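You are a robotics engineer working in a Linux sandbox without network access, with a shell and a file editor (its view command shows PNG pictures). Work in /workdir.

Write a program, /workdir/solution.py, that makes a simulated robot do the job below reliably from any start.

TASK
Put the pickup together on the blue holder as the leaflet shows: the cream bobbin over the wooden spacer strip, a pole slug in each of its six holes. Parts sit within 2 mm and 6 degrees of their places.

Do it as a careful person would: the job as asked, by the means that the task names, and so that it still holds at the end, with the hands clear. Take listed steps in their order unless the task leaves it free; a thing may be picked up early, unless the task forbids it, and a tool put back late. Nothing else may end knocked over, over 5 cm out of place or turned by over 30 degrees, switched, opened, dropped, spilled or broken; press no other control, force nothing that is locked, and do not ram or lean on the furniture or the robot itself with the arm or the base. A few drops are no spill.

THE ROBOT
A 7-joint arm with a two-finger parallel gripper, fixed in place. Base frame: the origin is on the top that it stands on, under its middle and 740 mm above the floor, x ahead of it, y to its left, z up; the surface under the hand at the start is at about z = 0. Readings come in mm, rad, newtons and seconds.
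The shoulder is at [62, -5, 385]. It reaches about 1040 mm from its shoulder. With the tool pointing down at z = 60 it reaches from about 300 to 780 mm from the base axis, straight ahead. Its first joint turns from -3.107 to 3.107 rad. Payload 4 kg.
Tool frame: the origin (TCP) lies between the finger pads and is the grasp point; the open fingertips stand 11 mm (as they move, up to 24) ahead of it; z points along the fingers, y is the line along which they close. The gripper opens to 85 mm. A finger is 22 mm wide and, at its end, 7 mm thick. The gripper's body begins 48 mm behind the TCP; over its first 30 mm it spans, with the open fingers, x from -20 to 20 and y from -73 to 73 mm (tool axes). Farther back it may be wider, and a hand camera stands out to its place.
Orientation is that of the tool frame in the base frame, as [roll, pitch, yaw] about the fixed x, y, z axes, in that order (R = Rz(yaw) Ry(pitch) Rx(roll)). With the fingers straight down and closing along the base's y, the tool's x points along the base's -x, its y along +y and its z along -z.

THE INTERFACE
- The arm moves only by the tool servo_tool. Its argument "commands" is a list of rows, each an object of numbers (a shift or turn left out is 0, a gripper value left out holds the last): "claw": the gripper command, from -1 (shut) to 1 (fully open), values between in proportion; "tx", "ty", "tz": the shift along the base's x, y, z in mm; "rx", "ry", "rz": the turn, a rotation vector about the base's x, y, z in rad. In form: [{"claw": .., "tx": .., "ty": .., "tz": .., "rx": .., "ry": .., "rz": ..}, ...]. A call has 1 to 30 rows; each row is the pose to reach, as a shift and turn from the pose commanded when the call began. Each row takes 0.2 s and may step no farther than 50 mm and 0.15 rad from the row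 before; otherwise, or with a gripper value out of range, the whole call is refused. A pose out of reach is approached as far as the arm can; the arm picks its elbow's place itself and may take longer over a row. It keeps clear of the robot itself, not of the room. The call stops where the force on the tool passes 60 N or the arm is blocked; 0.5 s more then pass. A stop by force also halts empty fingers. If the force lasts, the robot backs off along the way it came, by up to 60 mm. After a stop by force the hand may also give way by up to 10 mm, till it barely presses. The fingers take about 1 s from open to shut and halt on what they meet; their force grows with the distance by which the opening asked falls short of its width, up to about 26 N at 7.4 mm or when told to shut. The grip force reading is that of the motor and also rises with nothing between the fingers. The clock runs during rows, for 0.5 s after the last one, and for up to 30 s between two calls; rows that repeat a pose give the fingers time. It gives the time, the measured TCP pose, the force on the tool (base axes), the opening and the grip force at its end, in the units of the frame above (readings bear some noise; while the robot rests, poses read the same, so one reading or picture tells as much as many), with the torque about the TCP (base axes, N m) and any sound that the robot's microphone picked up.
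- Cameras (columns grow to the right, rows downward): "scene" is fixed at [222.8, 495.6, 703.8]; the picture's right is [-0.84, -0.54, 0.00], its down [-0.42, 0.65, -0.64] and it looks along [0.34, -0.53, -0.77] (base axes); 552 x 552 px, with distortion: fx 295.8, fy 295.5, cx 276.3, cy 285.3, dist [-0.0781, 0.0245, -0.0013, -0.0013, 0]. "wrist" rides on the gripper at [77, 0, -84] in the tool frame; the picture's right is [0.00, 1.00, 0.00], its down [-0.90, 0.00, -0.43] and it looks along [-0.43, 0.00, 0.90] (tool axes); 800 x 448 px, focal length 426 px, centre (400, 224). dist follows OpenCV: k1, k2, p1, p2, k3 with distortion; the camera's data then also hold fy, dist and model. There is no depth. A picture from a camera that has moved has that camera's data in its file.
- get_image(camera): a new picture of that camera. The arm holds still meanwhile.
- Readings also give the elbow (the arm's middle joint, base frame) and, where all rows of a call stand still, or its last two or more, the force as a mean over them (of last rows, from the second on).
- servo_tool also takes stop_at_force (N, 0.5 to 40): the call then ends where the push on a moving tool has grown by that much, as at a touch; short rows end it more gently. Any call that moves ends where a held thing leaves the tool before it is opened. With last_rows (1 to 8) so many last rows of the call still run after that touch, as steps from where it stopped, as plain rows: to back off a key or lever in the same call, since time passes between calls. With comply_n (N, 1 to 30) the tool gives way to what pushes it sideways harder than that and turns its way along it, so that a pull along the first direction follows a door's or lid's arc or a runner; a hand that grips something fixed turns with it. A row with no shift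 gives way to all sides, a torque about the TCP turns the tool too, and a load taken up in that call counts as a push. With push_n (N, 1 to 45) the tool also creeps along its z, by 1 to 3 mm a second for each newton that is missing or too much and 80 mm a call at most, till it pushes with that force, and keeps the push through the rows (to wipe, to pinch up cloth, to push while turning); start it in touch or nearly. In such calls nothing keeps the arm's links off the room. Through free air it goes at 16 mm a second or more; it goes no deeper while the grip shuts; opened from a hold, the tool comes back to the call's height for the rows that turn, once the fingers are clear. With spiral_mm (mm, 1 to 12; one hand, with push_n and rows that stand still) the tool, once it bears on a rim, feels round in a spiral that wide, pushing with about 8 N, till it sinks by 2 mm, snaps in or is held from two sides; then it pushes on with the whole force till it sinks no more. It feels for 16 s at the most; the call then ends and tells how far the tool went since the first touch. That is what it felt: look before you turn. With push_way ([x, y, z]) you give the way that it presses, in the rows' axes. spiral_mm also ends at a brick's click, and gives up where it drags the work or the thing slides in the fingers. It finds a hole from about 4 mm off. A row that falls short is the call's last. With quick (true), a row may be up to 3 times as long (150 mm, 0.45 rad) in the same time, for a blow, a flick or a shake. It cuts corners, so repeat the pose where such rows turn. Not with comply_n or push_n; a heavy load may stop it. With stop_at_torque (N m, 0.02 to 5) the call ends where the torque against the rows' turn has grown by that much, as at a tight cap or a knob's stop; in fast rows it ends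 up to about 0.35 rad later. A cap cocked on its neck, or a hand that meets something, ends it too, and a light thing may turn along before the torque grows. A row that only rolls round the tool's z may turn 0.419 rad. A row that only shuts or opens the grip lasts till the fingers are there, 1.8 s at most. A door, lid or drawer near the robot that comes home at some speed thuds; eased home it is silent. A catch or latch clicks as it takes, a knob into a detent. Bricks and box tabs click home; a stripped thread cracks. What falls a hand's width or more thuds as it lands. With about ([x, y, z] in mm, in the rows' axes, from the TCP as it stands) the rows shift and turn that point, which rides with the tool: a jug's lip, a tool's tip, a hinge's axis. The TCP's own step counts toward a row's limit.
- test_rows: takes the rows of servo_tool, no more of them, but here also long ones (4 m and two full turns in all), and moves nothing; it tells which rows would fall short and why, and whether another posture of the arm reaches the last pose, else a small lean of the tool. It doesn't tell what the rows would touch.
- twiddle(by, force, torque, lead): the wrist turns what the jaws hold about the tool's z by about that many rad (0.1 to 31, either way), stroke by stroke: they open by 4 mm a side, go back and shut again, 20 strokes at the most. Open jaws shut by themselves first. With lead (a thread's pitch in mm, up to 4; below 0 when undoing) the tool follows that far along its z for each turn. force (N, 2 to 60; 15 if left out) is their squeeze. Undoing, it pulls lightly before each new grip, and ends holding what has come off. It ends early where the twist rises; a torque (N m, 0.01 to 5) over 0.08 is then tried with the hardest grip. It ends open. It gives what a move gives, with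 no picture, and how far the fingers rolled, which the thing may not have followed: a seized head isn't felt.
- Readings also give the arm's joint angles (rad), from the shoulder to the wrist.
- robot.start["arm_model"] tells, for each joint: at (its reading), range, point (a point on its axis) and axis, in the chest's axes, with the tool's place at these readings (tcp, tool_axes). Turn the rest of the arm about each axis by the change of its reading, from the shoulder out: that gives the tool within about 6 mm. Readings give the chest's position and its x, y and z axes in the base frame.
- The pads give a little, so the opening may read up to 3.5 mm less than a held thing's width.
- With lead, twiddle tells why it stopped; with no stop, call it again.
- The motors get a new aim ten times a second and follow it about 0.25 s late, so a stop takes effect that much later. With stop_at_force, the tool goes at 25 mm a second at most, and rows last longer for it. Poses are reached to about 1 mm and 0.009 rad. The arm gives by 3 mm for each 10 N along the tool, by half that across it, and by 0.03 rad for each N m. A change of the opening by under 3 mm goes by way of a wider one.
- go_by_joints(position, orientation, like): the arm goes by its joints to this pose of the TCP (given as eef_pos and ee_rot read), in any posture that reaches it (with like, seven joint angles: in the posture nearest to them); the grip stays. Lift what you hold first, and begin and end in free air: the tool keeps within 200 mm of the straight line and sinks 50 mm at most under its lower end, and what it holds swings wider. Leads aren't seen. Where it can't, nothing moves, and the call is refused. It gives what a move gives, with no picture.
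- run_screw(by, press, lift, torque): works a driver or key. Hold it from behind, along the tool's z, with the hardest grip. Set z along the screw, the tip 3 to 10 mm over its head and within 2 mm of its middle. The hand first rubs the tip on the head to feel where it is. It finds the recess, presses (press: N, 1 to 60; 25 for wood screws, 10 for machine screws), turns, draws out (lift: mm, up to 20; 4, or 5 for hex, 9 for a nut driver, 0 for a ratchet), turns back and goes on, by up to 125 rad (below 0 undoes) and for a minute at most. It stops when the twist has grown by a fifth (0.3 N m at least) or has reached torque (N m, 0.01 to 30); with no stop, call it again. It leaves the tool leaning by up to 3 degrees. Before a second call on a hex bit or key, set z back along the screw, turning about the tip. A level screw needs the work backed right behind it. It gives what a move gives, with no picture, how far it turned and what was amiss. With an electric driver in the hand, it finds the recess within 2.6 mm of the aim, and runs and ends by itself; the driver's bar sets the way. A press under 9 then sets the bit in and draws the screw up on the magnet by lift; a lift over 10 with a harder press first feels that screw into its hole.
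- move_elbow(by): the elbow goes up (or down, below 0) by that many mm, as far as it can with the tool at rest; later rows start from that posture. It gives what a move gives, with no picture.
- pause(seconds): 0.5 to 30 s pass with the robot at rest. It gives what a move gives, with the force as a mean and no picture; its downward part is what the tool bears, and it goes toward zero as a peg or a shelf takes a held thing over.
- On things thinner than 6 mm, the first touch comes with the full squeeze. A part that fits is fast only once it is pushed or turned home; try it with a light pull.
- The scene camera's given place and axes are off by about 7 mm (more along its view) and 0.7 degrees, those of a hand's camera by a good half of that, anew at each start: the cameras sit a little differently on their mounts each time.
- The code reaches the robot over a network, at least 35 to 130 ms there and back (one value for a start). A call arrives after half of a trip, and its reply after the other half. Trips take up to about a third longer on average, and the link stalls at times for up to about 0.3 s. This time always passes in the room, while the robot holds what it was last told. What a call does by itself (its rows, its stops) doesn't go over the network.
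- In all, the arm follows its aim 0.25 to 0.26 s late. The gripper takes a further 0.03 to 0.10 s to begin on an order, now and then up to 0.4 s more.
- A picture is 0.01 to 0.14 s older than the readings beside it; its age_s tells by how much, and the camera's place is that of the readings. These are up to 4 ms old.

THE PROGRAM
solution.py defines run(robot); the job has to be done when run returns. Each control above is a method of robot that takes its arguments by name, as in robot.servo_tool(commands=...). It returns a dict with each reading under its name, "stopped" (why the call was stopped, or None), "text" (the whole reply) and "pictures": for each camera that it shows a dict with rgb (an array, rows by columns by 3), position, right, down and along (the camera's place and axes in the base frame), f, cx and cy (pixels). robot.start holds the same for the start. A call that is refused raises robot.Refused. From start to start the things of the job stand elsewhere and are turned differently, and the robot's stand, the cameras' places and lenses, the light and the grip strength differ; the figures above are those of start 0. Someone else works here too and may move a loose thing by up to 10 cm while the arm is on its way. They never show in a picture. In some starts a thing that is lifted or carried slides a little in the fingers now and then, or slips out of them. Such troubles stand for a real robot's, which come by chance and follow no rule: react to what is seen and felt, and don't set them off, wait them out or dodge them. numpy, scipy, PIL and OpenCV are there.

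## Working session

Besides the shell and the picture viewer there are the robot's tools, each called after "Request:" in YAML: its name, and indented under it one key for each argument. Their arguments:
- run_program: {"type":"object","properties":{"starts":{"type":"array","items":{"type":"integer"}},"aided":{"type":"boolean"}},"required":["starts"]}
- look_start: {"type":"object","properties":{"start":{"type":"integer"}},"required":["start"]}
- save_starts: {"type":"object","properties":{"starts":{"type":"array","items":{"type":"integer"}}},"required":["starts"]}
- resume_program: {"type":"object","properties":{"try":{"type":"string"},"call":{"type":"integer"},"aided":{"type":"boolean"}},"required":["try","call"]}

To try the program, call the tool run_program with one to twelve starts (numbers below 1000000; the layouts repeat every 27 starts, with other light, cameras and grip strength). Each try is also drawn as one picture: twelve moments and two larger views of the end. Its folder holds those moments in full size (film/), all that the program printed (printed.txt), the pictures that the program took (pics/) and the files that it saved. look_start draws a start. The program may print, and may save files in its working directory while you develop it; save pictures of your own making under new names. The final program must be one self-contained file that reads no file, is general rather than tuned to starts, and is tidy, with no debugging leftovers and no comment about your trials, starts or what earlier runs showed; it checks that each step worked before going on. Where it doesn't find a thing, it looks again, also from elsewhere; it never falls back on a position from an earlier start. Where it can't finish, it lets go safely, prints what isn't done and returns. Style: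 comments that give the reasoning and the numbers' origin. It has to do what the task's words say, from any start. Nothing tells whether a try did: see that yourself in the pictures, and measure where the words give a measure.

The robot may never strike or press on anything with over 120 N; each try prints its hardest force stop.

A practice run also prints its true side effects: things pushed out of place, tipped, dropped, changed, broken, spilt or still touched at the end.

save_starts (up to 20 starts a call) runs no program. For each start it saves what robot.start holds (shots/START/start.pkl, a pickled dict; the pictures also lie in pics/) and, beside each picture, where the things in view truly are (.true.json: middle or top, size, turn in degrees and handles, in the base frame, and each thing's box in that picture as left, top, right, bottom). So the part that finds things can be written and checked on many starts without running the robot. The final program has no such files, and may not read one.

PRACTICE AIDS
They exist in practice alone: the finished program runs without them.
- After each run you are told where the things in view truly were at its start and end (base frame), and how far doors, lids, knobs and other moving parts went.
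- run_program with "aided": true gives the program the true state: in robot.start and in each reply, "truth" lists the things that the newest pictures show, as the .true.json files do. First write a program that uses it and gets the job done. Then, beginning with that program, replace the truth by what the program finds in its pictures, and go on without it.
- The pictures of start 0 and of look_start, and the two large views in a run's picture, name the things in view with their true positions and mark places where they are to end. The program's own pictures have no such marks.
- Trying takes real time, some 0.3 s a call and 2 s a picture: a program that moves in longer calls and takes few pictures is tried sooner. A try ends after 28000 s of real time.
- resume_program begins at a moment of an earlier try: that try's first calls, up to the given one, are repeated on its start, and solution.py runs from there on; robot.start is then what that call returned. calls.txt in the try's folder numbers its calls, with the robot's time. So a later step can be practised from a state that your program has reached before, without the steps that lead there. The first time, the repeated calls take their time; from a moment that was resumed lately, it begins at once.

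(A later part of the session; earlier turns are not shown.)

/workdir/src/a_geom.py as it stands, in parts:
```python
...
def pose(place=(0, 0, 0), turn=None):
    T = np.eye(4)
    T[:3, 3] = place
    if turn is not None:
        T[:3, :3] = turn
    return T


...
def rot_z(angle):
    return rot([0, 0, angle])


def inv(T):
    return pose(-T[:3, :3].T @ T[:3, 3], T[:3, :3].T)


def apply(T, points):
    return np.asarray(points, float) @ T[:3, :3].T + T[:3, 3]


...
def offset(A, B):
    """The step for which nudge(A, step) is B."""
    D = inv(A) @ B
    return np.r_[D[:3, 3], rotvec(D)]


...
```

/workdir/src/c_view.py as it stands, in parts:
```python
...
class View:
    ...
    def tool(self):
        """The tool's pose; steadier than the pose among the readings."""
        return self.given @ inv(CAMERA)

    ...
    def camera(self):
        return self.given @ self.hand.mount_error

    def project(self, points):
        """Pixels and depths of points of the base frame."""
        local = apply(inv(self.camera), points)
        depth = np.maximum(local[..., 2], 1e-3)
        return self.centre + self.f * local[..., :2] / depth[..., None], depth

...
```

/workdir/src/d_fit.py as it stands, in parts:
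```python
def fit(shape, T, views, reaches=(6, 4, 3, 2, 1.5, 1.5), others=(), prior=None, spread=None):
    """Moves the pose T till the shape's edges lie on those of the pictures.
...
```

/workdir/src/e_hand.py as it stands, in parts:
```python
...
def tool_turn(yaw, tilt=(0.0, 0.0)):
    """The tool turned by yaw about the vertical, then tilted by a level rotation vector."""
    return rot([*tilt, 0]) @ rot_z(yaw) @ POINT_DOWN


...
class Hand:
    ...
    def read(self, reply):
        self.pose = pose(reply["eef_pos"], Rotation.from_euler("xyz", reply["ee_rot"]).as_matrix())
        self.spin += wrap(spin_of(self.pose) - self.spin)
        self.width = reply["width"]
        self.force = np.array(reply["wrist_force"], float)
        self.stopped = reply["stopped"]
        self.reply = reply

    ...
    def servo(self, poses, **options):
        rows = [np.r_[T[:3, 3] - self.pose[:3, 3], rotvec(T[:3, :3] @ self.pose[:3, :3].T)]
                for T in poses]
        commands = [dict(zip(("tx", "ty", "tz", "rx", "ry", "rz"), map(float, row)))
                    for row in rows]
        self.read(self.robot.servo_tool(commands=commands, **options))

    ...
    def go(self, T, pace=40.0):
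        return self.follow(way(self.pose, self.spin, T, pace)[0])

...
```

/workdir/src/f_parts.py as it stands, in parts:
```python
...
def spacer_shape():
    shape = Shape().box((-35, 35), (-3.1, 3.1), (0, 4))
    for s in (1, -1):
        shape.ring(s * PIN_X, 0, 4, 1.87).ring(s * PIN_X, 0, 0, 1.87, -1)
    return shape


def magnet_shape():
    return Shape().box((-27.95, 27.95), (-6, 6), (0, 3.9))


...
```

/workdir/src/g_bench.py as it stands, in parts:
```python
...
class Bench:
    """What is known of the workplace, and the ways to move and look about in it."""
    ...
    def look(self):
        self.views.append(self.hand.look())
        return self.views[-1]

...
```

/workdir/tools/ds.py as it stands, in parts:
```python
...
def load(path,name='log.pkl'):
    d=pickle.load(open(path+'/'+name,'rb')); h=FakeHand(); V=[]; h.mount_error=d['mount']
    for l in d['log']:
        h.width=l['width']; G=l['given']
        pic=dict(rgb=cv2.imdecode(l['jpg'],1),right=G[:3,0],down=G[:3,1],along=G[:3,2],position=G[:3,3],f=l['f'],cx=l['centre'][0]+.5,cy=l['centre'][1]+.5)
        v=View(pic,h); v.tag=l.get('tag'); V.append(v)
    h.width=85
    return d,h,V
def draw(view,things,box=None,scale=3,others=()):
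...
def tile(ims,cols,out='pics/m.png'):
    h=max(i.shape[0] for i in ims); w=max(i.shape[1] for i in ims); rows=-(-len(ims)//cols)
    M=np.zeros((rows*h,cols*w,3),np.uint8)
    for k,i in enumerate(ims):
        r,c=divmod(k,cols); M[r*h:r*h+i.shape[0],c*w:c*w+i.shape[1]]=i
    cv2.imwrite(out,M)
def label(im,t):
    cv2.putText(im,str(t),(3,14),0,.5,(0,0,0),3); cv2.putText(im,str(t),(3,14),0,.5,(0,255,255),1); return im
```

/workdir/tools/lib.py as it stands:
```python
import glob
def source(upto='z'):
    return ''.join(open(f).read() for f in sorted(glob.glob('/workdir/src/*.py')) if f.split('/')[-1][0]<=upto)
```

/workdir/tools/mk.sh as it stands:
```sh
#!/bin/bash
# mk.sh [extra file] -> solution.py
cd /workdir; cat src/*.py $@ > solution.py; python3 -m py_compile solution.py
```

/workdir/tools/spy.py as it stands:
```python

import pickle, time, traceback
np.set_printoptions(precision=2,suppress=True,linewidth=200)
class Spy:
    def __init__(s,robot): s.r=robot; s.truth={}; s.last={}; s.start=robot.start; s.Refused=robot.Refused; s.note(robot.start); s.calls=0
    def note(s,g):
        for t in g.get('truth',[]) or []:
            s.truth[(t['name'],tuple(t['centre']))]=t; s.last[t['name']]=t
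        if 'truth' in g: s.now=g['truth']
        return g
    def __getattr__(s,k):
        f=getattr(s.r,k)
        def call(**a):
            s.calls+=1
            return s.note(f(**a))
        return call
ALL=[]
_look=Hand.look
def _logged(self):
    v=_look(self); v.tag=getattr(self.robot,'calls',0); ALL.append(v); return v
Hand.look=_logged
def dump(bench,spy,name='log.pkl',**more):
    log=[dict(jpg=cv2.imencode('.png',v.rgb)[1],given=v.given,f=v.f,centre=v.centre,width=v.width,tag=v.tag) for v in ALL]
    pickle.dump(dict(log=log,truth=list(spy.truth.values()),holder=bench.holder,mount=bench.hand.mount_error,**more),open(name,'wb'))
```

Request:
run_program:
  starts: [30,57]
  aided: true

```text
start 30: the program ran to its end; ended at 171 s after 170 calls; force stops 0; side effects: pu black is still touched; picture: runs/016_start30/film.png
truly, at the start (base frame, mm): pickup baseplate middle [636.0, 444.0, 20.0], turned -76.0 degrees; bar magnet middle [618.0, 240.0, 2.0], turned 9.0 degrees; spacer strip middle [660.0, 331.0, 19.0], turned -180.0 degrees; black bobbin middle [342.0, 318.0, 15.0], turned 35.0 degrees; cream bobbin middle [601.0, 283.0, 6.0], turned -175.0 degrees; pole slug middle [523.0, 521.0, 7.0], turned 180.0 degrees; pole slug middle [455.0, 508.0, 7.0], turned 6.0 degrees; pole slug middle [500.0, 300.0, 7.0], turned 141.0 degrees; pole slug middle [378.0, 387.0, 16.0], turned 140.0 degrees; pole slug middle [281.0, 434.0, 7.0], turned -78.0 degrees; green mailer front wall middle [150.0, 257.0, 2.0], turned to 0.0 degrees (shut 90.0, open 0.0); green mailer right front ear middle [33.0, 256.0, 2.0], turned to -0.0 degrees (shut 90.0, open 0.0); green mailer left front ear middle [267.0, 256.0, 2.0], turned to -0.0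 degrees (shut 90.0, open 0.0); green mailer middle [150.0, 175.0, 2.0], turned 180.0 degrees; green mailer right outer wall middle [21.0, 175.0, 2.0], turned to -0.0 degrees (shut 90.0, open 0.0); green mailer right wall top middle [-13.0, 175.0, 2.0], turned to -0.0 degrees (shut 90.0, open 0.0)
truly, at the end (base frame, mm): pickup baseplate middle [520.0, 395.0, 36.0], turned -180.0 degrees; bar magnet middle [520.0, 394.0, 37.0], turned 0.0 degrees; spacer strip middle [660.0, 331.0, 19.0], turned -180.0 degrees; black bobbin middle [499.0, 396.0, 69.0], turned 4.0 degrees; cream bobbin middle [601.0, 283.0, 6.0], turned -175.0 degrees; pole slug middle [523.0, 521.0, 7.0], turned 180.0 degrees; pole slug middle [455.0, 508.0, 7.0], turned 6.0 degrees; pole slug middle [500.0, 300.0, 7.0], turned 141.0 degrees; pole slug middle [378.0, 387.0, 16.0], turned 140.0 degrees; pole slug middle [581.0, 339.0, 16.0], turned 30.0 degrees; pickup holder middle [520.0, 395.0, 20.0], turned 180.0 degrees; pickup parts board middle [520.0, 395.0, 9.0], turned 180.0 degrees; knob box middle [455.0, 250.0, 11.0], turned 176.0 degrees; string box middle [455.0, 172.0, 9.0], turned -177.0 degrees; green mailer left inner wall middle [346.0, 175.0, 2.0], turned to -0.0 degrees (shut 90.0, open 0.0); green mailer left front ear middle [267.0, 256.0, 2.0], turned to -0.0 degrees (shut 90.0, open 0.0)
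truly, parts that move: green mailer front wall turns from 90 (shut) to 0 (open) degrees: 0 at the start, 0 to 0 on the way, 0 at the end; green mailer right front ear turns from 90 (shut) to 0 (open) degrees: -0 at the start, -0 to -0 on the way, -0 at the end; green mailer left front ear turns from 90 (shut) to 0 (open) degrees: -0 at the start, -0 to -0 on the way, -0 at the end; green mailer right outer wall turns from 90 (shut) to 0 (open) degrees: -0 at the start, -0 to -0 on the way, -0 at the end; green mailer right wall top turns from 90 (shut) to 0 (open) degrees: -0 at the start, -0 to -0 on the way, -0 at the end; green mailer left inner wall turns from 90 (shut) to 0 (open) degrees: -0 at the start, -0 to -0 on the way, -0 at the end; green mailer left wall top turns from 90 (shut) to 0 (open) degrees: -0 at the start, -0 to -0 on the way, -0 at the end; green mailer left outer wall turns from 90 (shut) to 0 (open) degrees: -0 at the start, -0 to -0 on the way, -0 at the end
0.16] [-0.3 -0.   0.2] 0.73 [([520.0, 395.0, 36.0], -180.0, 0)]
== spacer strip call 95 [660.37 331.29  18.85] lean 0.8 match 0.66
 hover shift [-0.09  0.08 -0.03] [-0.   0.2  0.1] 0.63 tool err [ 0.44 -0.8  -9.  ] [-0.  -0.2 -0. ]
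 down: touched False [ 0.43  0.02 -0.73] [-0.  -0.1 -0.1]
 grip 0.2 21.6 [-0.1 -0.6  0. ] tool [ 0.31  0.13 -0.54] [-0.  -0.1 -0.1]
  lifted call 105 [-0.35  0.67 -0.01] [-0.1 -0.2  0.7] 0.19 0.2
  hover call 107 [-0.06 -0.27 -0.  ] [ 0.  -0.1  0.3] 0.08 0.2
  target shift [-0.05  0.08  0.  ] [ 0.  0. -0.]
  tool err [  0.58  -0.23 -19.25] [ 0.1 -0.  -0.6]
  part err [ 0.06  0.53 16.19] [-0.1 -0.1  0.6]
  down call 111 [ 0.03  0.06 -0.01] [ 0.  -0.2 -0.2] 0.17 0.2
  touched False [ 0.9 -0.1  0. ] part err [-0.13  0.68 -0.53] [-0.1 -0.3  0.5]
  end [ 0.15 -0.14 -0.91] [-2.6  0.6 -0. ] 0.13 []
== bar magnet call 127 [618.16 240.27  -1.03] lean 4.7 match 0.65
 hover shift [ 0.46 -0.02 -0.02] [ 0.  0. -0.] 0.57 tool err [ 1.16 -1.3  -7.41] [ 0.1 -0.2  0.1]
 down: touched False [-1.17  0.09  0.51] [ 0.1 -0.2  0.1]
 grip 12.2 26.7 [ 0.7 -0.1  0.1] tool [-1.01 -0.02  0.34] [ 0.1 -0.1  0.1]
  lifted call 137 [-0.04 -0.13  0.13] [-0.   2.8 -0.1] 0.69 12.2
  hover call 139 [ 0.1  -0.02  0.02] [-0.1  0.4  0.2] 0.42 12.2
  target shift [ 0.14  0.29 -0.  ] [ 0.  -0.  -0.1]
  tool err [ -0.74  -0.13 -11.14] [-0.  -0.1 -0.5]
  part err [-0.72 -0.24  8.24] [-0.1  0.2  0.5]
  down call 143 [-0.01  0.1   0.01] [-0.3  0.1  0.4] 0.49 12.2
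  touched True [ 0.2 -1.4  0.4] part err [-0.47  0.89  3.52] [-0.4  0.2  0.8]
  end [-0.52 -0.05  0.37] [ 6.1 -0.1 -0.4] 0.75 [([520.0, 394.0, 37.0], 0.0, 0)]
== black bobbin call 159 [342.58 317.71   9.46] lean 2.7 match 0.63
 hover shift [ 0.28  0.6  -0.06] [-0.1 -0.2 -0.1] 0.73 tool err [ -1.18   0.71 -14.75] [ 0.4 -0.1 -0.2]
 down: touched False [-0.44  0.26 -0.02] [ 0.3 -0.1 -0.2]
 grip 18.3 27.4 [0.  0.3 0.8] tool [-0.43  0.26 -0.01] [ 0.3 -0.1 -0.2]
  lifted call 169 [ 0.07 -0.25 -0.23] [ 0.3 -0.   0.6] 0.72 18.3
Traceback (most recent call last):
  File "solution.py", line 916, in run
    job('black bobbin',B@pose([0,-9.6,14]),8,-1)
    ~~~^^^^^^^^^^^^^^^^^^^^^^^^^^^^^^^^^^^^^^^^^
  File "solution.py", line 899, in job
    T=seat@inv(held); bench.travel(pose(T[:3,3]+(entry+4)*UP,T[:3,:3]),70)
                      ~~~~~~~~~~~~^^^^^^^^^^^^^^^^^^^^^^^^^^^^^^^^^^^^^^^^
  File "solution.py", line 681, in travel
    raise Setback(self.hand.stopped or "the arm fell short")
<run_path>.Setback: the arm fell short

start 57: the program ran to its end; ended at 174 s after 169 calls; force stops 0; side effects: pu black is still touched; picture: runs/016_start57/film.png
truly, at the start (base frame, mm): pickup baseplate middle [636.0, 444.0, 20.0], turned -76.0 degrees; bar magnet middle [618.0, 240.0, 2.0], turned 9.0 degrees; spacer strip middle [660.0, 331.0, 19.0], turned -180.0 degrees; black bobbin middle [342.0, 318.0, 15.0], turned 35.0 degrees; cream bobbin middle [601.0, 283.0, 6.0], turned -175.0 degrees; pole slug middle [523.0, 521.0, 7.0], turned 180.0 degrees; pole slug middle [455.0, 508.0, 7.0], turned 6.0 degrees; pole slug middle [500.0, 300.0, 7.0], turned 141.0 degrees; pole slug middle [581.0, 339.0, 16.0], turned 30.0 degrees; knob box middle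 [455.0, 250.0, 11.0], turned 176.0 degrees; string box middle [455.0, 172.0, 9.0], turned -177.0 degrees; tailpiece middle [570.0, 190.0, 7.0], turned 177.0 degrees; pickup holder middle [520.0, 395.0, 20.0], turned -180.0 degrees; pick tin middle [455.0, 96.0, 9.0], turned 178.0 degrees; pickup parts board middle [520.0, 395.0, 9.0], turned -180.0 degrees; saddle bridge middle [633.0, 190.0, 7.0], turned -177.0 degrees
truly, at the end (base frame, mm): pickup baseplate middle [520.0, 394.0, 36.0], turned 180.0 degrees; bar magnet middle [521.0, 395.0, 37.0], turned 0.0 degrees; black bobbin middle [506.0, 397.0, 70.0], turned 3.0 degrees; cream bobbin middle [601.0, 283.0, 6.0], turned -175.0 degrees; pole slug middle [523.0, 521.0, 7.0], turned 180.0 degrees; pole slug middle [455.0, 508.0, 7.0], turned 6.0 degrees; pole slug middle [500.0, 300.0, 7.0], turned 141.0 degrees; pole slug middle [378.0, 387.0, 16.0], turned 140.0 degrees; pole slug middle [581.0, 339.0, 16.0], turned 31.0 degrees; pickup holder middle [520.0, 395.0, 20.0], turned -180.0 degrees; pickup parts board middle [520.0, 395.0, 9.0], turned -180.0 degrees; knob box middle [455.0, 250.0, 11.0], turned 176.0 degrees; string box middle [455.0, 172.0, 9.0], turned -177.0 degrees; green mailer left inner wall middle [346.0, 175.0, 2.0], turned to -0.0 degrees (shut 90.0, open 0.0); thumbwheel block middle [560.0, 20.0, 15.0], turned 180.0 degrees; switch tip middle [560.0, -20.0, 23.0], turned 180.0 degrees
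truly, parts that move: green mailer left front ear turns from 90 (shut) to 0 (open) degrees: -0 at the start, -0 to -0 on the way, -0 at the end; green mailer left inner wall turns from 90 (shut) to 0 (open) degrees: -0 at the start, -0 to -0 on the way, -0 at the end; green mailer left wall top turns from 90 (shut) to 0 (open) degrees: -0 at the start, -0 to -0 on the way, -0 at the end; green mailer left outer wall turns from 90 (shut) to 0 (open) degrees: -0 at the start, -0 to -0 on the way, -0 at the end; green mailer front wall turns from 90 (shut) to 0 (open) degrees: 0 at the start, 0 to 0 on the way, 0 at the end; green mailer left back ear turns from 90 (shut) to 0 (open) degrees: 0 at the start, 0 to 0 on the way, 0 at the end; green mailer back wall turns from 90 (shut) to 0 (open) degrees: -0 at the start, -0 to -0 on the way, -0 at the end; green mailer right front ear turns from 90 (shut) to 0 (open) degrees: -0 at the start, -0 to -0 on the way, -0 at the end
0.2 -0. ]
  end [-0.3  -0.06  1.12] [-0.4  0.2 -0. ] 0.51 [([520.0, 394.0, 36.0], -180.0, 0)]
== spacer strip call 94 [660.4  331.29  17.86] lean 0.8 match 0.64
 hover shift [-0.1   0.31 -0.02] [-0.   0.2  0. ] 0.46 tool err [  0.32   2.16 -10.  ] [-0.  -0.1  0.1]
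 down: touched False [-1.13  0.22  0.65] [-0.  -0.1  0.1]
 grip 0.0 33.8 [-0.3 -0.2  2.2] tool [-0.16 -0.01 -1.1 ] [-0.   0.1  0.1]
  lifted call 104 [-0.36  0.37 -0.02] [-0.  -0.3  0.2] 0.13 0.0
  hover call 106 [-0.11  0.01 -0.  ] [-0.  -0.2  0.1] 0.03 0.0
  target shift [-0.31  0.36 -0.01] [ 0. -0. -0.]
  tool err [ -1.12  -0.17 -14.51] [-0.2 -0.5 -0.2]
  part err [ 0.39  0.51 11.67] [ 0.2 -0.5  0.2]
  down call 110 [ 0.09 -0.04  0.01] [0.  0.1 0.2] 0.08 0.0
  touched False [0.4 0.2 0.1] part err [ 0.38  0.17 -0.42] [ 0.2 -0.4  0.4]
  end [-0.24 -0.38 -0.66] [-8.8  0.4 -0.1] 0.1 []
== bar magnet call 126 [618.63 240.51  -0.53] lean 0.4 match 0.54
 hover shift [-0.14 -0.07 -0.01] [ 0.  -0.1  0.1] 0.53 tool err [-0.28  1.66 -7.87] [ 0.2  0.1 -0.2]
 down: touched False [ 0.04 -0.02  0.38] [ 0.2  0.1 -0.3]
 grip 12.0 44.0 [0.9 0.8 0. ] tool [ 0.19 -0.12  0.21] [ 0.2  0.2 -0.2]
  lifted call 136 [-0.25  0.66 -0.11] [ 0.1  0.6 -0.1] 0.4 12.0
  hover call 138 [-0.07  0.07 -0.05] [ 0.4 -0.6 -0.2] 0.27 12.0
  target shift [-0.1   0.01 -0.01] [-0.  0. -0.]
  tool err [-0.71 -0.56 -5.24] [0.5 0.3 0.2]
  part err [-0.03 -0.03  2.3 ] [ 0.5 -0.3 -0.2]
  down call 142 [0.04 0.29 0.04] [0.  0.1 0.5] 0.43 12.0
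  touched True [-0.1  0.1  0.1] part err [-0.02  1.35  1.86] [ 0.5 -0.2  0.4]
  end [ 0.09 -0.02 -0.2 ] [ 0.3  1.7 -0.6] 0.5 [([521.0, 395.0, 37.0], 0.0, 0)]
== black bobbin call 158 [342.25 318.65   8.72] lean 0.9 match 0.65
 hover shift [-0.09 -0.12 -0.06] [ 0.1 -0.3  0.1] 0.59 tool err [ -0.5    0.9  -12.99] [0.  0.  0.2]
 down: touched False [-0.35 -0.12  0.34] [0.  0.1 0.2]
 grip 18.4 44.1 [0.  0.1 1.2] tool [-0.26 -0.22  0.17] [0.  0.1 0.2]
  lifted call 168 [ 0.07  0.36 -0.21] [-1.  -0.2 -0.4] 0.58 18.4
Traceback (most recent call last):
  File "solution.py", line 916, in run
    job('black bobbin',B@pose([0,-9.6,14]),8,-1)
    ~~~^^^^^^^^^^^^^^^^^^^^^^^^^^^^^^^^^^^^^^^^^
  File "solution.py", line 899, in job
    T=seat@inv(held); bench.travel(pose(T[:3,3]+(entry+4)*UP,T[:3,:3]),70)
                      ~~~~~~~~~~~~^^^^^^^^^^^^^^^^^^^^^^^^^^^^^^^^^^^^^^^^
  File "solution.py", line 681, in travel
    raise Setback(self.hand.stopped or "the arm fell short")
<run_path>.Setback: the arm fell short
```

```bash
cd /workdir; head -12 runs/016_start30/printed.txt; head -12 runs/016_start57/printed.txt; tail -3 runs/016_start30/calls.txt; cat > /tmp/t.py <<'E'
exec(open('/workdir/tools/ds.py').read())
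ims=[]
for r in (30,57):
    d,h,V=load(f'runs/016_start{r}')
    ims+=[label(cv2.resize(v.rgb[200:,275:525,::-1],None,fx=1.6,fy=1.6),v.tag) for v in V if (96 if r==30 else 95)<=v.tag<=(105 if r==30 else 104)]
tile(ims,4)
E
python3 /tmp/t.py
```

```text
== pickup baseplate call 63 [636.04 444.31   8.78] lean 0.2 match 0.67
 hover shift [0.09 0.09 0.01] [-0.  -0.2 -0. ] 0.61 tool err [ -0.42   0.23 -27.25] [0.2 0.1 0.2]
 down: touched False [ 0.04  0.07 -0.42] [0.3 0.1 0.3]
 grip 38.0 26.9 [0.  1.2 1.4] tool [-0.41 -0.22 -0.56] [0.2 0.1 0.2]
  lifted call 73 [ 0.68 -0.01 -0.25] [ 0.3 -0.4 -0.1] 0.61 38.0
  hover call 75 [-0.14 -0.01  0.17] [ 0.2 -0.   0. ] 0.59 38.0
  target shift [ 0.06 -0.19  0.01] [-0.  0.  0.]
  tool err [ 1.55  0.15 -9.75] [-0.2  0.1 -0.3]
  part err [-0.51  0.36  8.42] [0.3 0.  0.3]
  down call 79 [-0.09  0.01  0.12] [-0.1 -0.1  0. ] 0.55 38.0
  touched True [0.2 0.5 0.9] part err [-0.65  0.42  0.54] [ 0.2 -0.1  0.3]
  end [-0.58  0.1  -0.16] [-0.3 -0.   0.2] 0.73 [([520.0, 395.0, 36.0], -180.0, 0)]
== pickup baseplate call 62 [636.23 444.02   8.18] lean 0.2 match 0.59
 hover shift [ 0.12 -0.36 -0.01] [ 0.1 -0.3  0. ] 0.55 tool err [  0.43  -2.51 -25.37] [-0.2 -0.1 -0.1]
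 down: touched False [-0.19  0.54 -0.75] [-0.2 -0.1 -0.1]
 grip 37.8 44.2 [-0.5 -0.4  0.1] tool [-0.15  0.68 -1.1 ] [-0.2 -0.1 -0.1]
  lifted call 72 [ 0.02  0.41 -0.23] [ 0.1 -0.5 -0. ] 0.5 37.8
  hover call 74 [-0.14 -0.    0.15] [-0.1 -0.   0. ] 0.45 37.8
  target shift [ 0.   -0.2  -0.02] [-0.  -0.   0.1]
  tool err [-2.35  0.78 -9.68] [ 0.2 -0.  -0.5]
  part err [-0.17  0.74  7.62] [-0.2 -0.1 -0. ]
  down call 78 [-0.11 -0.01  0.17] [ 0. -0.  0.] 0.42 37.8
  touched False [-0.5 -0.2  0.4] part err [-0.36  0.22 -0.05] [-0.2 -0.2 -0. ]
  end [-0.3  -0.06  1.12] [-0.4  0.2 -0. ] 0.51 [([520.0, 394.0, 36.0], -180.0, 0)]
168 168.2 s servo_tool
169 168.3 s get_image
170 171.1 s servo_tool
```

View /workdir/pics/m.png

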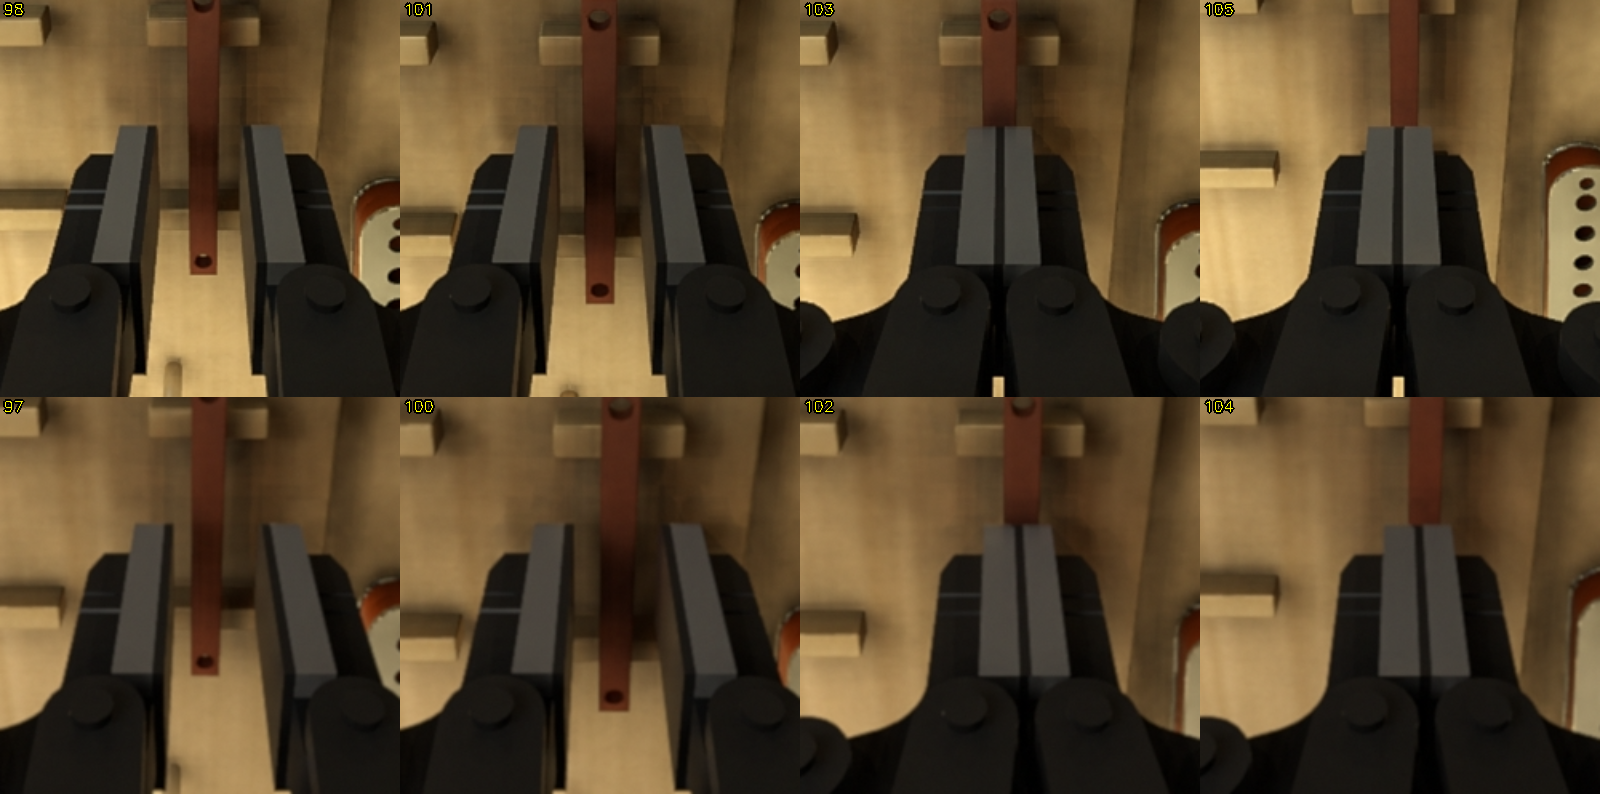

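```bash
cd /workdir; cat > /tmp/p.py <<'E'

def run(robot):
    robot=Spy(robot); bench=Bench(robot); hand=bench.hand
    rng=np.random.default_rng(0)
    hand.go(pose([520,395,130],tool_turn(np.pi))); hand.look()
    for name,opt,step in (('plain',{},1),('comply',dict(comply_n=20),1),('stop',dict(stop_at_force=3),1),('both',dict(comply_n=20,stop_at_force=3),1),('comply1row',dict(comply_n=20),9),('comply30',dict(comply_n=30),2),('torque',dict(stop_at_torque=1),1)):
        E=[]
        for k in range(8):
            d=np.r_[rng.uniform(-1,1,2),4*(-1)**k]; n=max(1,round(4/step)); A=hand.pose.copy()
            hand.servo([pose(A[:3,3]+d*(j+1)/n,A[:3,:3]) for j in range(n)],**opt); hand.look(); E.append(hand.pose[:3,3]-A[:3,3]-d)
        E=np.array(E); print(name,'rms',np.sqrt((E**2).mean(0)),'\n',E.T)
E
tools/mk.sh tools/spy.py /tmp/p.py
```

```text
(no output)
```

Request:
resume_program:
  try: "016_start30"
  call: 4

```text
start 30: the program ran to its end; ended at 85 s after 115 calls; force stops 0; side effects: none; picture: runs/017_start30/film.png
truly, at the start (base frame, mm): pickup baseplate middle [636.0, 444.0, 20.0], turned -76.0 degrees; bar magnet middle [618.0, 240.0, 2.0], turned 9.0 degrees; spacer strip middle [660.0, 331.0, 19.0], turned -180.0 degrees; black bobbin middle [342.0, 318.0, 15.0], turned 35.0 degrees; cream bobbin middle [601.0, 283.0, 6.0], turned -175.0 degrees; pole slug middle [523.0, 521.0, 7.0], turned 180.0 degrees; pole slug middle [455.0, 508.0, 7.0], turned 6.0 degrees; pole slug middle [500.0, 300.0, 7.0], turned 141.0 degrees; pole slug middle [378.0, 387.0, 16.0], turned 140.0 degrees; pole slug middle [281.0, 434.0, 7.0], turned -78.0 degrees; green mailer front wall middle [150.0, 257.0, 2.0], turned to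 0.0 degrees (shut 90.0, open 0.0); green mailer right front ear middle [33.0, 256.0, 2.0], turned to -0.0 degrees (shut 90.0, open 0.0); green mailer left front ear middle [267.0, 256.0, 2.0], turned to -0.0 degrees (shut 90.0, open 0.0); green mailer middle [150.0, 175.0, 2.0], turned 180.0 degrees; green mailer right outer wall middle [21.0, 175.0, 2.0], turned to -0.0 degrees (shut 90.0, open 0.0); green mailer right wall top middle [-13.0, 175.0, 2.0], turned to -0.0 degrees (shut 90.0, open 0.0)
truly, at the end (base frame, mm): pickup baseplate middle [636.0, 444.0, 20.0], turned -76.0 degrees; bar magnet middle [618.0, 240.0, 2.0], turned 9.0 degrees; spacer strip middle [660.0, 331.0, 19.0], turned -180.0 degrees; black bobbin middle [342.0, 318.0, 15.0], turned 35.0 degrees; cream bobbin middle [601.0, 283.0, 6.0], turned -175.0 degrees; pole slug middle [523.0, 521.0, 7.0], turned 180.0 degrees; pole slug middle [455.0, 508.0, 7.0], turned 6.0 degrees; pole slug middle [500.0, 300.0, 7.0], turned 141.0 degrees; pole slug middle [378.0, 387.0, 16.0], turned 140.0 degrees; pole slug middle [581.0, 339.0, 16.0], turned 31.0 degrees; pickup holder middle [520.0, 395.0, 20.0], turned -180.0 degrees; pickup parts board middle [520.0, 395.0, 9.0], turned -180.0 degrees; knob box middle [455.0, 250.0, 11.0], turned 176.0 degrees; tailpiece middle [570.0, 190.0, 7.0], turned 177.0 degrees; string box middle [455.0, 172.0, 9.0], turned -177.0 degrees; green mailer left inner wall middle [346.0, 175.0, 2.0], turned to -0.0 degrees (shut 90.0, open 0.0)
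truly, parts that move: green mailer front wall turns from 90 (shut) to 0 (open) degrees: 0 at the start, 0 to 0 on the way, 0 at the end; green mailer right front ear turns from 90 (shut) to 0 (open) degrees: -0 at the start, -0 to -0 on the way, -0 at the end; green mailer left front ear turns from 90 (shut) to 0 (open) degrees: -0 at the start, -0 to -0 on the way, -0 at the end; green mailer right outer wall turns from 90 (shut) to 0 (open) degrees: -0 at the start, -0 to -0 on the way, -0 at the end; green mailer right wall top turns from 90 (shut) to 0 (open) degrees: -0 at the start, -0 to -0 on the way, -0 at the end; green mailer left inner wall turns from 90 (shut) to 0 (open) degrees: -0 at the start, -0 to -0 on the way, -0 at the end
plain rms [0.72 0.33 0.72] 
 [[-0.37 -1.17  1.16 -0.31  0.78 -0.71 -0.15  0.35]
 [ 0.19 -0.02  0.07 -0.09  0.75 -0.21 -0.17  0.45]
 [ 0.4   0.18 -0.27 -0.5  -0.07 -0.52 -0.67  1.69]]
comply rms [0.3  0.69 0.27] 
 [[ 0.09 -0.11  0.4  -0.51  0.08  0.16 -0.42  0.29]
 [-0.34  1.03 -1.11 -0.28  0.88 -0.6   0.14  0.42]
 [ 0.08  0.02  0.14 -0.64 -0.01 -0.16  0.26  0.23]]
stop rms [0.61 0.8  0.57] 
 [[ 0.26  0.15 -0.27 -0.48 -0.33  1.31 -0.56  0.62]
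 [-0.85  1.45 -0.87  0.68  0.44 -0.95  0.2  -0.03]
 [ 0.67  0.2  -0.9   0.31 -0.91 -0.1   0.48  0.32]]
both rms [0.56 0.48 0.47] 
 [[ 0.26  0.44  0.15 -0.43  0.24 -0.8   1.11 -0.39]
 [ 0.52 -0.86  0.5  -0.15 -0.16  0.18 -0.3   0.65]
 [-0.63  0.89 -0.1  -0.35  0.37 -0.26 -0.32  0.41]]
comply1row rms [0.3  0.23 0.64] 
 [[-0.65  0.01  0.09  0.35  0.18  0.02 -0.18 -0.34]
 [-0.22  0.36 -0.01 -0.43  0.11 -0.08  0.14  0.2 ]
 [ 0.46 -1.02  1.09 -0.72  0.04 -0.23  0.34 -0.37]]
comply30 rms [0.49 0.4  0.49] 
 [[ 0.08  0.31  0.13  0.13 -0.29  0.45 -1.14  0.42]
 [-0.49 -0.19  0.23  0.29  0.18 -0.46  0.4  -0.66]
 [ 0.8  -0.38  0.25 -0.66  0.27  0.19  0.31 -0.69]]
torque rms [0.57 0.53 0.85] 
 [[-0.37  0.57 -0.06  0.1  -1.    0.89  0.16 -0.57]
 [ 0.18 -0.32  0.34  0.02  0.38 -0.64  1.19  0.2 ]
 [ 0.28  0.84 -0.6  -0.2  -0.43 -0.88  1.77 -0.76]]
```

```bash
cd /workdir; for r in 010 011; do echo == $r; sed -n '/^def run/,$p' runs/${r}_start5/solution.py | cut -c1-220 | head -50; cut -c1-200 runs/${r}_start5/printed.txt | head -70; done
```

```text
== 010
def run(robot):
    D=Dev(robot); np.set_printoptions(precision=2,suppress=True,linewidth=200)
    def row(d,**k): return dict(tx=float(d[0]),ty=float(d[1]),tz=float(d[2]),**k)
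    R=down(np.radians(-70)); tgt=np.array([470,395,100.])
    D.go([420,380,200],down(np.radians(-20)))
    r=D.go(tgt,R,claw=-1); robot.pause(seconds=2)
    def test(tag,f,n=12):
        P=[];t0=None
        for i in range(n):
            r=f(1 if i%2 else -1); P.append(np.r_[r['eef_pos'],np.unwrap([0,r['ee_rot'][0]-np.pi])[1]*1000,r['ee_rot'][1]*1000,r['ee_rot'][2]*1000]); t0=t0 or r['clock']
        P=np.array(P); print(tag,'mean',P.mean(0)[:3]-tgt,'sd',np.sqrt((P[::2].var(0,ddof=1)+P[1::2].var(0,ddof=1))/2),'alt',(P[1::2].mean(0)-P[::2].mean(0))[:3],'dt %.1f'%((r['clock']-t0)/(n-1)))
    S=robot.servo_tool
    test('zero',lambda s:S(commands=[row([0,0,0])]))
    for e in (0.02,0.1,0.3,1,5):
        test('x%g'%e,lambda s:S(commands=[row([s*e,0,0])]))
    test('z3',lambda s:S(commands=[row([0,0,s*3])]))
    test('z3 rep4',lambda s:S(commands=[row([0,0,s*3])]*4))
    test('z3 in 6',lambda s:S(commands=[row([0,0,s*0.5*i]) for i in range(1,7)]))
    test('z3 force',lambda s:S(commands=[row([0,0,s*3])],stop_at_force=5))
    test('z3 comply',lambda s:S(commands=[row([0,0,s*3])],comply_n=3))
    test('rz',lambda s:S(commands=[dict(rz=s*0.01)]))
    test('claw',lambda s:S(commands=[dict(claw=-0.7+0.1*s)]))
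    for i in range(4):
        r=S(commands=[row([0,0,0])]*(1+i%2),push_n=3); print('push',np.array(r['eef_pos'])-tgt,r['clock'],r['stopped'],r['wrist_force'])
    print(r['text'])
zero mean [-1.3  -0.93  1.7 ] sd [0.   0.05 0.   0.   0.   0.  ] alt [0. 0. 0.] dt 0.8
x0.02 mean [-1.3  -0.97  1.7 ] sd [0.   0.05 0.   0.   0.   0.  ] alt [0. 0. 0.] dt 0.8
x0.1 mean [-0.32 -0.74  0.15] sd [0.35 0.41 0.62 0.   0.   0.  ] alt [ 0.25  0.22 -0.27] dt 0.8
x0.3 mean [-0.29 -0.21 -0.18] sd [0.26 0.6  0.15 0.34 0.   0.  ] alt [0.12 0.15 0.07] dt 0.8
x1 mean [-0.39 -0.22  0.17] sd [0.45 0.92 0.46 0.   0.   0.  ] alt [1.15 0.1  0.32] dt 0.8
x5 mean [-3.43  0.03 -0.15] sd [0.59 0.7  0.45 0.   0.73 0.  ] alt [5.17 0.   0.47] dt 0.8
z3 mean [-0.29  0.2  -1.55] sd [1.01 0.48 0.43 0.46 0.   0.  ] alt [0.55 0.03 3.47] dt 0.8
z3 rep4 mean [ 0.18 -0.1  -1.27] sd [0.42 0.44 0.32 0.   0.   0.  ] alt [-0.1  -0.2   2.87] dt 1.4
z3 in 6 mean [-0.04 -0.07 -1.68] sd [0.39 0.52 0.52 0.   0.   0.  ] alt [0.12 0.07 2.62] dt 1.8
z3 force mean [-0.02 -0.03 -1.67] sd [0.44 0.52 0.53 0.46 0.   0.  ] alt [-0.33  0.43  3.42] dt 0.8
z3 comply mean [ 0.28  0.29 -0.8 ] sd [0.15 0.2  0.32 0.43 0.   0.  ] alt [-0.07 -0.15  3.  ] dt 0.8
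rz mean [ 0.31 -0.17  1.4 ] sd [0.63 0.43 0.2  0.   0.   0.79] alt [ 0.12 -0.3   0.07] dt 0.8
claw mean [0.4  0.27 1.3 ] sd [0.   0.05 0.   0.   0.   0.  ] alt [0. 0. 0.] dt 1.0
push [ 0.4  0.1 -0.2] 157.2 None [-0.9, 0.5, 0.4]
push [ 0.4  0.  -3.2] 158.2 None [-0.8, -0.9, -0.4]
push [ 0.6 -0.1 -4.1] 159.0 None [-0.1, 0.1, -0.9]
push [-0.6  0.7 -6.9] 160.0 None [0.4, 0.5, 0.2]
clock: 160.0
eef_pos: [469.4, 395.7, 93.1]
ee_rot: [3.14, 0.0, 1.918]
wrist_force: [0.4, 0.5, 0.2]
mean force: [-0.05, 0.07, -0.16]
ft_torque: [-0.01, -0.01, -0.02]
width: 17.5
gripper_force: 0.1
joint angles: [0.846, 0.965, 0.148, 1.393, -0.169, 0.796, 1.274]
elbow: [293.9, 256.5, 624.5]
joints allow a turn about the tool's z of: [4.887, -2.618]
chest position: [0.0, -0.0, 384.9]
chest axes: [[1.0, 0.0, 0.0], [0.0, 1.0, 0.0], [0.0, 0.0, 1.0]]
== 011
def run(robot):
    D=Dev(robot); np.set_printoptions(precision=1,suppress=True,linewidth=250)
    def row(d,**k): return dict(tx=float(d[0]),ty=float(d[1]),tz=float(d[2]),**k)
    R=down(np.radians(-70)); tgt=np.array([470,395,130.])
    D.go([420,380,200],down(np.radians(-20)))
    r=D.go(tgt,R,claw=-1); robot.pause(seconds=2)
    def test(tag,f,n=12):
        P=[];t0=None
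        for i in range(n):
            r=f(1 if i%2 else -1); P.append(np.array(r['eef_pos'])-tgt); t0=t0 or r['clock']
        P=np.array(P); print(tag,'dt %.1f'%((r['clock']-t0)/(n-1))); print(P.T)
    S=robot.servo_tool
    test('z3 comply',lambda s:S(commands=[row([0,0,s*3])],comply_n=3))
    test('z6 comply 6 rows',lambda s:S(commands=[row([0,0,s*i]) for i in range(1,7)],comply_n=10))
    test('x.3 comply',lambda s:S(commands=[row([s*.3,0,0])],comply_n=10))
    test('x.04 ',lambda s:S(commands=[row([.04*i,0,0]) for i in range(1,11)]),6)
    test('x.02 ',lambda s:S(commands=[row([-.02*i,0,0]) for i in range(1,21)]),6)
    test('push1',lambda s:S(commands=[row([0,0,0])],push_n=2),10)
    test('push4',lambda s:S(commands=[row([0,0,0])]*4,push_n=2),6)
z3 comply dt 0.8
[[-1.6 -1.8 -1.8 -1.3 -1.2 -1.1 -1.3 -1.3 -1.4 -1.2 -1.4 -1.4]
 [-0.6 -0.8 -0.9 -0.8 -0.8 -0.9 -1.1 -0.7 -0.9 -0.9 -1.  -0.7]
 [-1.5  1.7 -1.6  1.8 -1.9  1.3 -1.9  1.9 -1.7  1.5 -1.9  2. ]]
z6 comply 6 rows dt 1.8
[[-1.1 -1.7 -1.2 -1.5 -1.3 -1.  -1.1 -1.  -1.4 -1.1 -1.4 -1.2]
 [-0.7 -0.8 -0.9 -0.8 -1.1 -0.4 -0.7 -0.6 -0.8 -0.7 -1.  -0.8]
 [-4.5  1.5 -4.6  1.5 -5.1  1.5 -4.4  1.4 -4.2  1.9 -3.9  1.4]]
x.3 comply dt 0.8
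[[-1.3 -1.3 -1.3 -1.3 -1.3 -1.3 -1.3 -1.3 -1.3 -1.3 -1.3 -1.3]
 [-0.8 -0.8 -0.8 -0.8 -0.8 -0.8 -0.8 -0.8 -0.8 -0.8 -0.8 -0.8]
 [ 1.3  1.2  1.3  1.3  1.3  1.3  1.3  1.3  1.3  1.3  1.3  1.3]]
x.04  dt 2.6
[[-0.3 -0.3 -0.3 -0.2  0.2  0.9]
 [-1.2 -1.2 -1.2 -0.9 -0.4 -1.9]
 [ 2.   2.   2.1  1.   1.   0.9]]
x.02  dt 4.6
[[ 0.9  0.2  0.3 -1.  -0.9 -0.4]
 [-1.8 -1.4 -1.5 -1.3 -1.  -0.3]
 [ 1.   1.8  1.7  0.7  1.9  1.7]]
push1 dt 0.8
[[-0.6 -0.7 -0.7 -0.5 -0.6 -0.6 -0.6 -0.7 -0.3 -0.5]
 [-0.4 -0.3 -0.3 -0.3 -0.7 -0.3 -0.3 -0.5 -0.6 -0.4]
 [ 0.7 -0.4 -0.3 -1.6 -2.6 -3.7 -3.6 -4.7 -5.7 -6.8]]
push4 dt 1.4
[[ -0.6  -0.8  -0.8  -0.6  -0.6  -0.1]
 [ -0.4  -0.7  -0.6  -0.5  -0.5  -0.3]
 [-10.  -13.4 -17.  -20.  -23.4 -26.9]]
```

```bash
cd /workdir; python3 - <<'E'
import numpy as np
np.set_printoptions(precision=2,suppress=True,linewidth=200)
rng=np.random.default_rng(0)
for n in ('plain','comply','stop','both','comply1row','comply30'):
    print(n); print(np.array([rng.uniform(-1,1,2) for k in range(8)]).T)
E
cat > /tmp/p.py <<'E'

def run(robot):
    robot=Spy(robot); bench=Bench(robot); hand=bench.hand
    rng=np.random.default_rng(0)
    hand.go(pose([520,395,130],tool_turn(np.pi))); hand.look()
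    def test(name,f,opt,n=4,look=True,count=8):
        E=[];R=[];C=np.zeros(3); A=hand.look().tool[:3,3].copy()
        for k in range(count):
            d=np.array(f(k),float); C+=d
            r=robot.servo_tool(commands=[dict(zip(('tx','ty','tz'),map(float,d*(j+1)/n))) for j in range(n)],**opt); R.append(np.array(r['eef_pos'])-A-C)
            if look: E.append(hand.look().tool[:3,3]-A-C)
        print(name); print(np.c_[np.array(R).T,np.full(3,np.nan),np.array(E).T] if look else np.array(R).T)
    z=lambda k:[0,0,4*(-1)**k]
    test('z comply nolook',z,dict(comply_n=10),look=False)
    test('z comply',z,dict(comply_n=10))
    test('z comply20',z,dict(comply_n=20))
    test('z both',z,dict(comply_n=10,stop_at_force=3))
    test('xz comply',lambda k:[*rng.uniform(-1,1,2),4*(-1)**k],dict(comply_n=10))
    test('x comply',lambda k:[2*(-1)**k,0,0],dict(comply_n=10),n=1)
    test('plain',z,dict())
    test('push lateral',lambda k:[*rng.uniform(-1,1,2),0],dict(push_n=1),n=1)
E
tools/mk.sh tools/spy.py /tmp/p.py
```

```text
plain
[[ 0.27 -0.92  0.63  0.21  0.09  0.63  0.71  0.46]
 [-0.46 -0.97  0.83  0.46  0.87 -0.99 -0.93 -0.65]]
comply
[[ 0.73 -0.4  -0.94  0.34  0.23  0.99  0.37  0.38]
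 [ 0.08 -0.15 -0.75  0.29 -0.23  0.96  0.3  -0.22]]
stop
[[-0.73  0.05 -0.03  0.87  0.14  0.19 -0.22 -0.55]
 [ 0.44 -0.38  0.78 -0.28 -0.36 -0.32  0.78  0.25]]
both
[[-0.83  0.57  0.75 -0.33 -0.1  -0.54 -0.19 -0.82]
 [ 0.67 -0.52 -0.88 -0.7   0.59 -0.9  -0.6   0.16]]
comply1row
[[-0.4  -0.6  -0.27  0.26 -0.12 -0.    0.24  0.9 ]
 [ 0.34  0.88 -0.79  0.85  0.91 -0.15  0.99 -0.08]]
comply30
[[ 0.52  0.06 -0.17  0.42 -0.77  0.85 -0.97  0.96]
 [-0.01  0.57  0.47  0.86  0.46  0.94  0.73  0.91]]
```

Request:
resume_program:
  try: "016_start30"
  call: 4

```text
start 30: the program ran to its end; ended at 93 s after 131 calls; force stops 0; side effects: none; picture: runs/018_start30/film.png
truly, at the start (base frame, mm): pickup baseplate middle [636.0, 444.0, 20.0], turned -76.0 degrees; bar magnet middle [618.0, 240.0, 2.0], turned 9.0 degrees; spacer strip middle [660.0, 331.0, 19.0], turned -180.0 degrees; black bobbin middle [342.0, 318.0, 15.0], turned 35.0 degrees; cream bobbin middle [601.0, 283.0, 6.0], turned -175.0 degrees; pole slug middle [523.0, 521.0, 7.0], turned 180.0 degrees; pole slug middle [455.0, 508.0, 7.0], turned 6.0 degrees; pole slug middle [500.0, 300.0, 7.0], turned 141.0 degrees; pole slug middle [378.0, 387.0, 16.0], turned 140.0 degrees; pole slug middle [281.0, 434.0, 7.0], turned -78.0 degrees; green mailer front wall middle [150.0, 257.0, 2.0], turned to 0.0 degrees (shut 90.0, open 0.0); green mailer right front ear middle [33.0, 256.0, 2.0], turned to -0.0 degrees (shut 90.0, open 0.0); green mailer left front ear middle [267.0, 256.0, 2.0], turned to -0.0 degrees (shut 90.0, open 0.0); green mailer middle [150.0, 175.0, 2.0], turned 180.0 degrees; green mailer right outer wall middle [21.0, 175.0, 2.0], turned to -0.0 degrees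 (shut 90.0, open 0.0); green mailer right wall top middle [-13.0, 175.0, 2.0], turned to -0.0 degrees (shut 90.0, open 0.0)
truly, at the end (base frame, mm): pickup baseplate middle [636.0, 444.0, 20.0], turned -76.0 degrees; bar magnet middle [618.0, 240.0, 2.0], turned 9.0 degrees; spacer strip middle [660.0, 331.0, 19.0], turned -180.0 degrees; black bobbin middle [342.0, 318.0, 15.0], turned 35.0 degrees; cream bobbin middle [601.0, 283.0, 6.0], turned -175.0 degrees; pole slug middle [523.0, 521.0, 7.0], turned 180.0 degrees; pole slug middle [455.0, 508.0, 7.0], turned 6.0 degrees; pole slug middle [500.0, 300.0, 7.0], turned 141.0 degrees; pole slug middle [378.0, 387.0, 16.0], turned 140.0 degrees; pole slug middle [581.0, 339.0, 16.0], turned 31.0 degrees; pickup holder middle [520.0, 395.0, 20.0], turned -180.0 degrees; pickup parts board middle [520.0, 395.0, 9.0], turned -180.0 degrees; knob box middle [455.0, 250.0, 11.0], turned 176.0 degrees; tailpiece middle [570.0, 190.0, 7.0], turned 177.0 degrees; string box middle [455.0, 172.0, 9.0], turned -177.0 degrees; green mailer left inner wall middle [346.0, 175.0, 2.0], turned to -0.0 degrees (shut 90.0, open 0.0)
truly, parts that move: green mailer front wall turns from 90 (shut) to 0 (open) degrees: 0 at the start, 0 to 0 on the way, 0 at the end; green mailer right front ear turns from 90 (shut) to 0 (open) degrees: -0 at the start, -0 to -0 on the way, -0 at the end; green mailer left front ear turns from 90 (shut) to 0 (open) degrees: -0 at the start, -0 to -0 on the way, -0 at the end; green mailer right outer wall turns from 90 (shut) to 0 (open) degrees: -0 at the start, -0 to -0 on the way, -0 at the end; green mailer right wall top turns from 90 (shut) to 0 (open) degrees: -0 at the start, -0 to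 -0 on the way, -0 at the end; green mailer left inner wall turns from 90 (shut) to 0 (open) degrees: -0 at the start, -0 to -0 on the way, -0 at the end
z comply nolook
[[ 0.13  0.13  0.23 -0.17  0.73  0.23  0.43  0.33]
 [-0.35 -0.25 -0.25  0.05 -0.45 -0.45 -0.25 -0.05]
 [ 0.45  1.05  0.85  0.25  1.05  0.15  0.75  0.85]]
z comply
[[ 0.05 -0.05 -0.15 -0.45  0.45  0.05  0.25 -0.15   nan -0.03  0.11 -0.16 -0.39  0.47  0.12  0.18 -0.08]
 [-0.64 -0.64 -0.54 -0.54 -0.64 -0.64 -0.74 -0.64   nan -0.35 -0.33 -0.39 -0.41 -0.41 -0.52 -0.41 -0.53]
 [-0.27  0.13 -0.37 -0.17 -0.27  0.03  0.33 -0.47   nan -0.26  0.09 -0.33 -0.01 -0.36 -0.12  0.23 -0.42]]
z comply20
[[ 0.23 -0.17  0.03 -0.37 -0.27  0.23  0.13  0.23   nan  0.23 -0.11 -0.03 -0.22 -0.4   0.1   0.45  0.07]
 [-0.41 -0.01 -0.31 -0.31 -0.31 -0.31 -0.11 -0.41   nan  0.12 -0.11  0.11 -0.11 -0.29  0.04 -0.19  0.02]
 [ 0.75  0.25  0.75  0.25 -0.05 -0.15  0.35  0.55   nan  0.57  0.11  0.44  0.21  0.3  -0.2   0.35  0.72]]
z both
[[ 0.05  0.15  0.15  0.35  0.55  0.55  0.65  0.55   nan  0.06  0.03  0.15  0.45  0.15  0.55  0.46  0.32]
 [-0.43 -0.53 -0.63 -0.43 -0.23 -0.33 -0.33  0.07   nan -0.32 -0.13 -0.11 -0.08 -0.2  -0.11 -0.1   0.02]
 [-0.77 -0.27 -0.57 -0.27 -0.57 -0.17 -0.47 -0.47   nan -0.86 -0.13 -0.44 -0.44 -0.54 -0.24 -0.45 -0.52]]
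xz comply
[[-0.44  0.07 -0.65 -0.37 -0.25 -0.78 -0.2   0.34   nan -0.34  0.04 -0.36 -0.38 -0.14 -0.5  -0.29  0.35]
 [-0.09 -0.32 -0.25 -0.71 -0.48 -0.68 -0.45 -0.     nan  0.33 -0.2   0.02 -0.51 -0.46 -0.23 -0.36  0.21]
 [-0.35 -0.05  0.25 -0.05  0.65  0.35 -0.45  0.05   nan -0.43 -0.1   0.48 -0.32  0.26  0.58 -0.13  0.07]]
x comply
[[-0.61 -0.41 -0.61 -0.51 -0.71 -0.51 -0.61 -0.91   nan -0.72 -0.61 -0.53 -0.52 -0.73 -0.61 -0.65 -0.61]
 [-0.51 -0.61 -0.51 -0.31 -0.81 -0.01 -0.91 -0.01   nan -0.52 -0.01 -0.59  0.07 -0.57  0.01 -0.6   0.1 ]
 [ 0.18 -0.32 -0.12 -0.32 -0.22 -0.52 -0.22 -0.42   nan  0.11 -0.59  0.03 -0.38 -0.17 -0.49 -0.36 -0.49]]
plain
[[-0.2  -1.3   0.   -0.8   1.   -0.5  -0.2   0.     nan -0.18 -1.23 -0.01 -0.93  0.7  -0.6  -0.11  0.08]
 [-0.31 -0.01 -0.61 -0.01  0.49 -0.31 -0.91 -0.31   nan -0.07  0.21 -0.47  0.26  0.61 -0.2  -0.58 -0.18]
 [ 0.67  1.07  1.17 -0.13 -0.53 -1.03 -0.03 -0.03   nan  0.69  1.02  1.11 -0.18 -0.3  -1.1  -0.19 -0.18]]
push lateral
[[-0.5  -0.3   0.04 -0.   -0.23  0.47  0.   -0.37   nan -0.6  -0.22  0.32  0.09 -0.14  0.66  0.21 -0.17]
 [-0.32 -0.06 -0.21 -0.21 -0.07  0.26 -0.14  0.09   nan -0.08  0.14 -0.15 -0.41 -0.18  0.38 -0.09  0.23]
 [ 0.55 -0.65 -0.75 -1.65 -1.65 -2.35 -2.45 -2.35   nan  0.27 -0.71 -0.7  -1.82 -1.82 -2.51 -2.43 -2.43]]
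```

```bash
cd /workdir
cat > /tmp/t.py <<'E'
exec(open('/workdir/tools/ds.py').read())
d,h,V=load('runs/016_start30'); H=d['holder']
ims=[]
for sh,P,tags in ((spacer_shape(),pose([660,331,16.7],rot_z(np.pi)),(91,95)),(magnet_shape(),pose([618,240,0],rot_z(np.radians(9))),(123,127))):
    W=[v for v in V if tags[0]<=v.tag<=tags[1]]
    Q=fit(sh,P,W,(4,3,2,2,1.5,1.5),spread=[2,2,2,.05,.05,.05]); print(offset(P,Q))
    for v in W:
        print(v.tag,apply(inv(P),v.camera[:3,3]))
        ims.append(draw(v,[(sh,Q)],(v.project(P[:3,3])[0],(130,170)),4))
tile(ims,3)
E
python3 /tmp/t.py
```

```text
[-0.39 -0.3   2.15 -0.01  0.01 -0.  ]
91 [-12.01 -60.61 178.22]
93 [-28.94  57.45 178.82]
95 [-41.31 -18.53 183.07]
[ 0.2   0.24 -1.03 -0.08  0.02  0.  ]
123 [  9.8   41.22 188.18]
125 [ 27.55 -50.98 177.35]
127 [ 66.83  -1.26 175.67]
```

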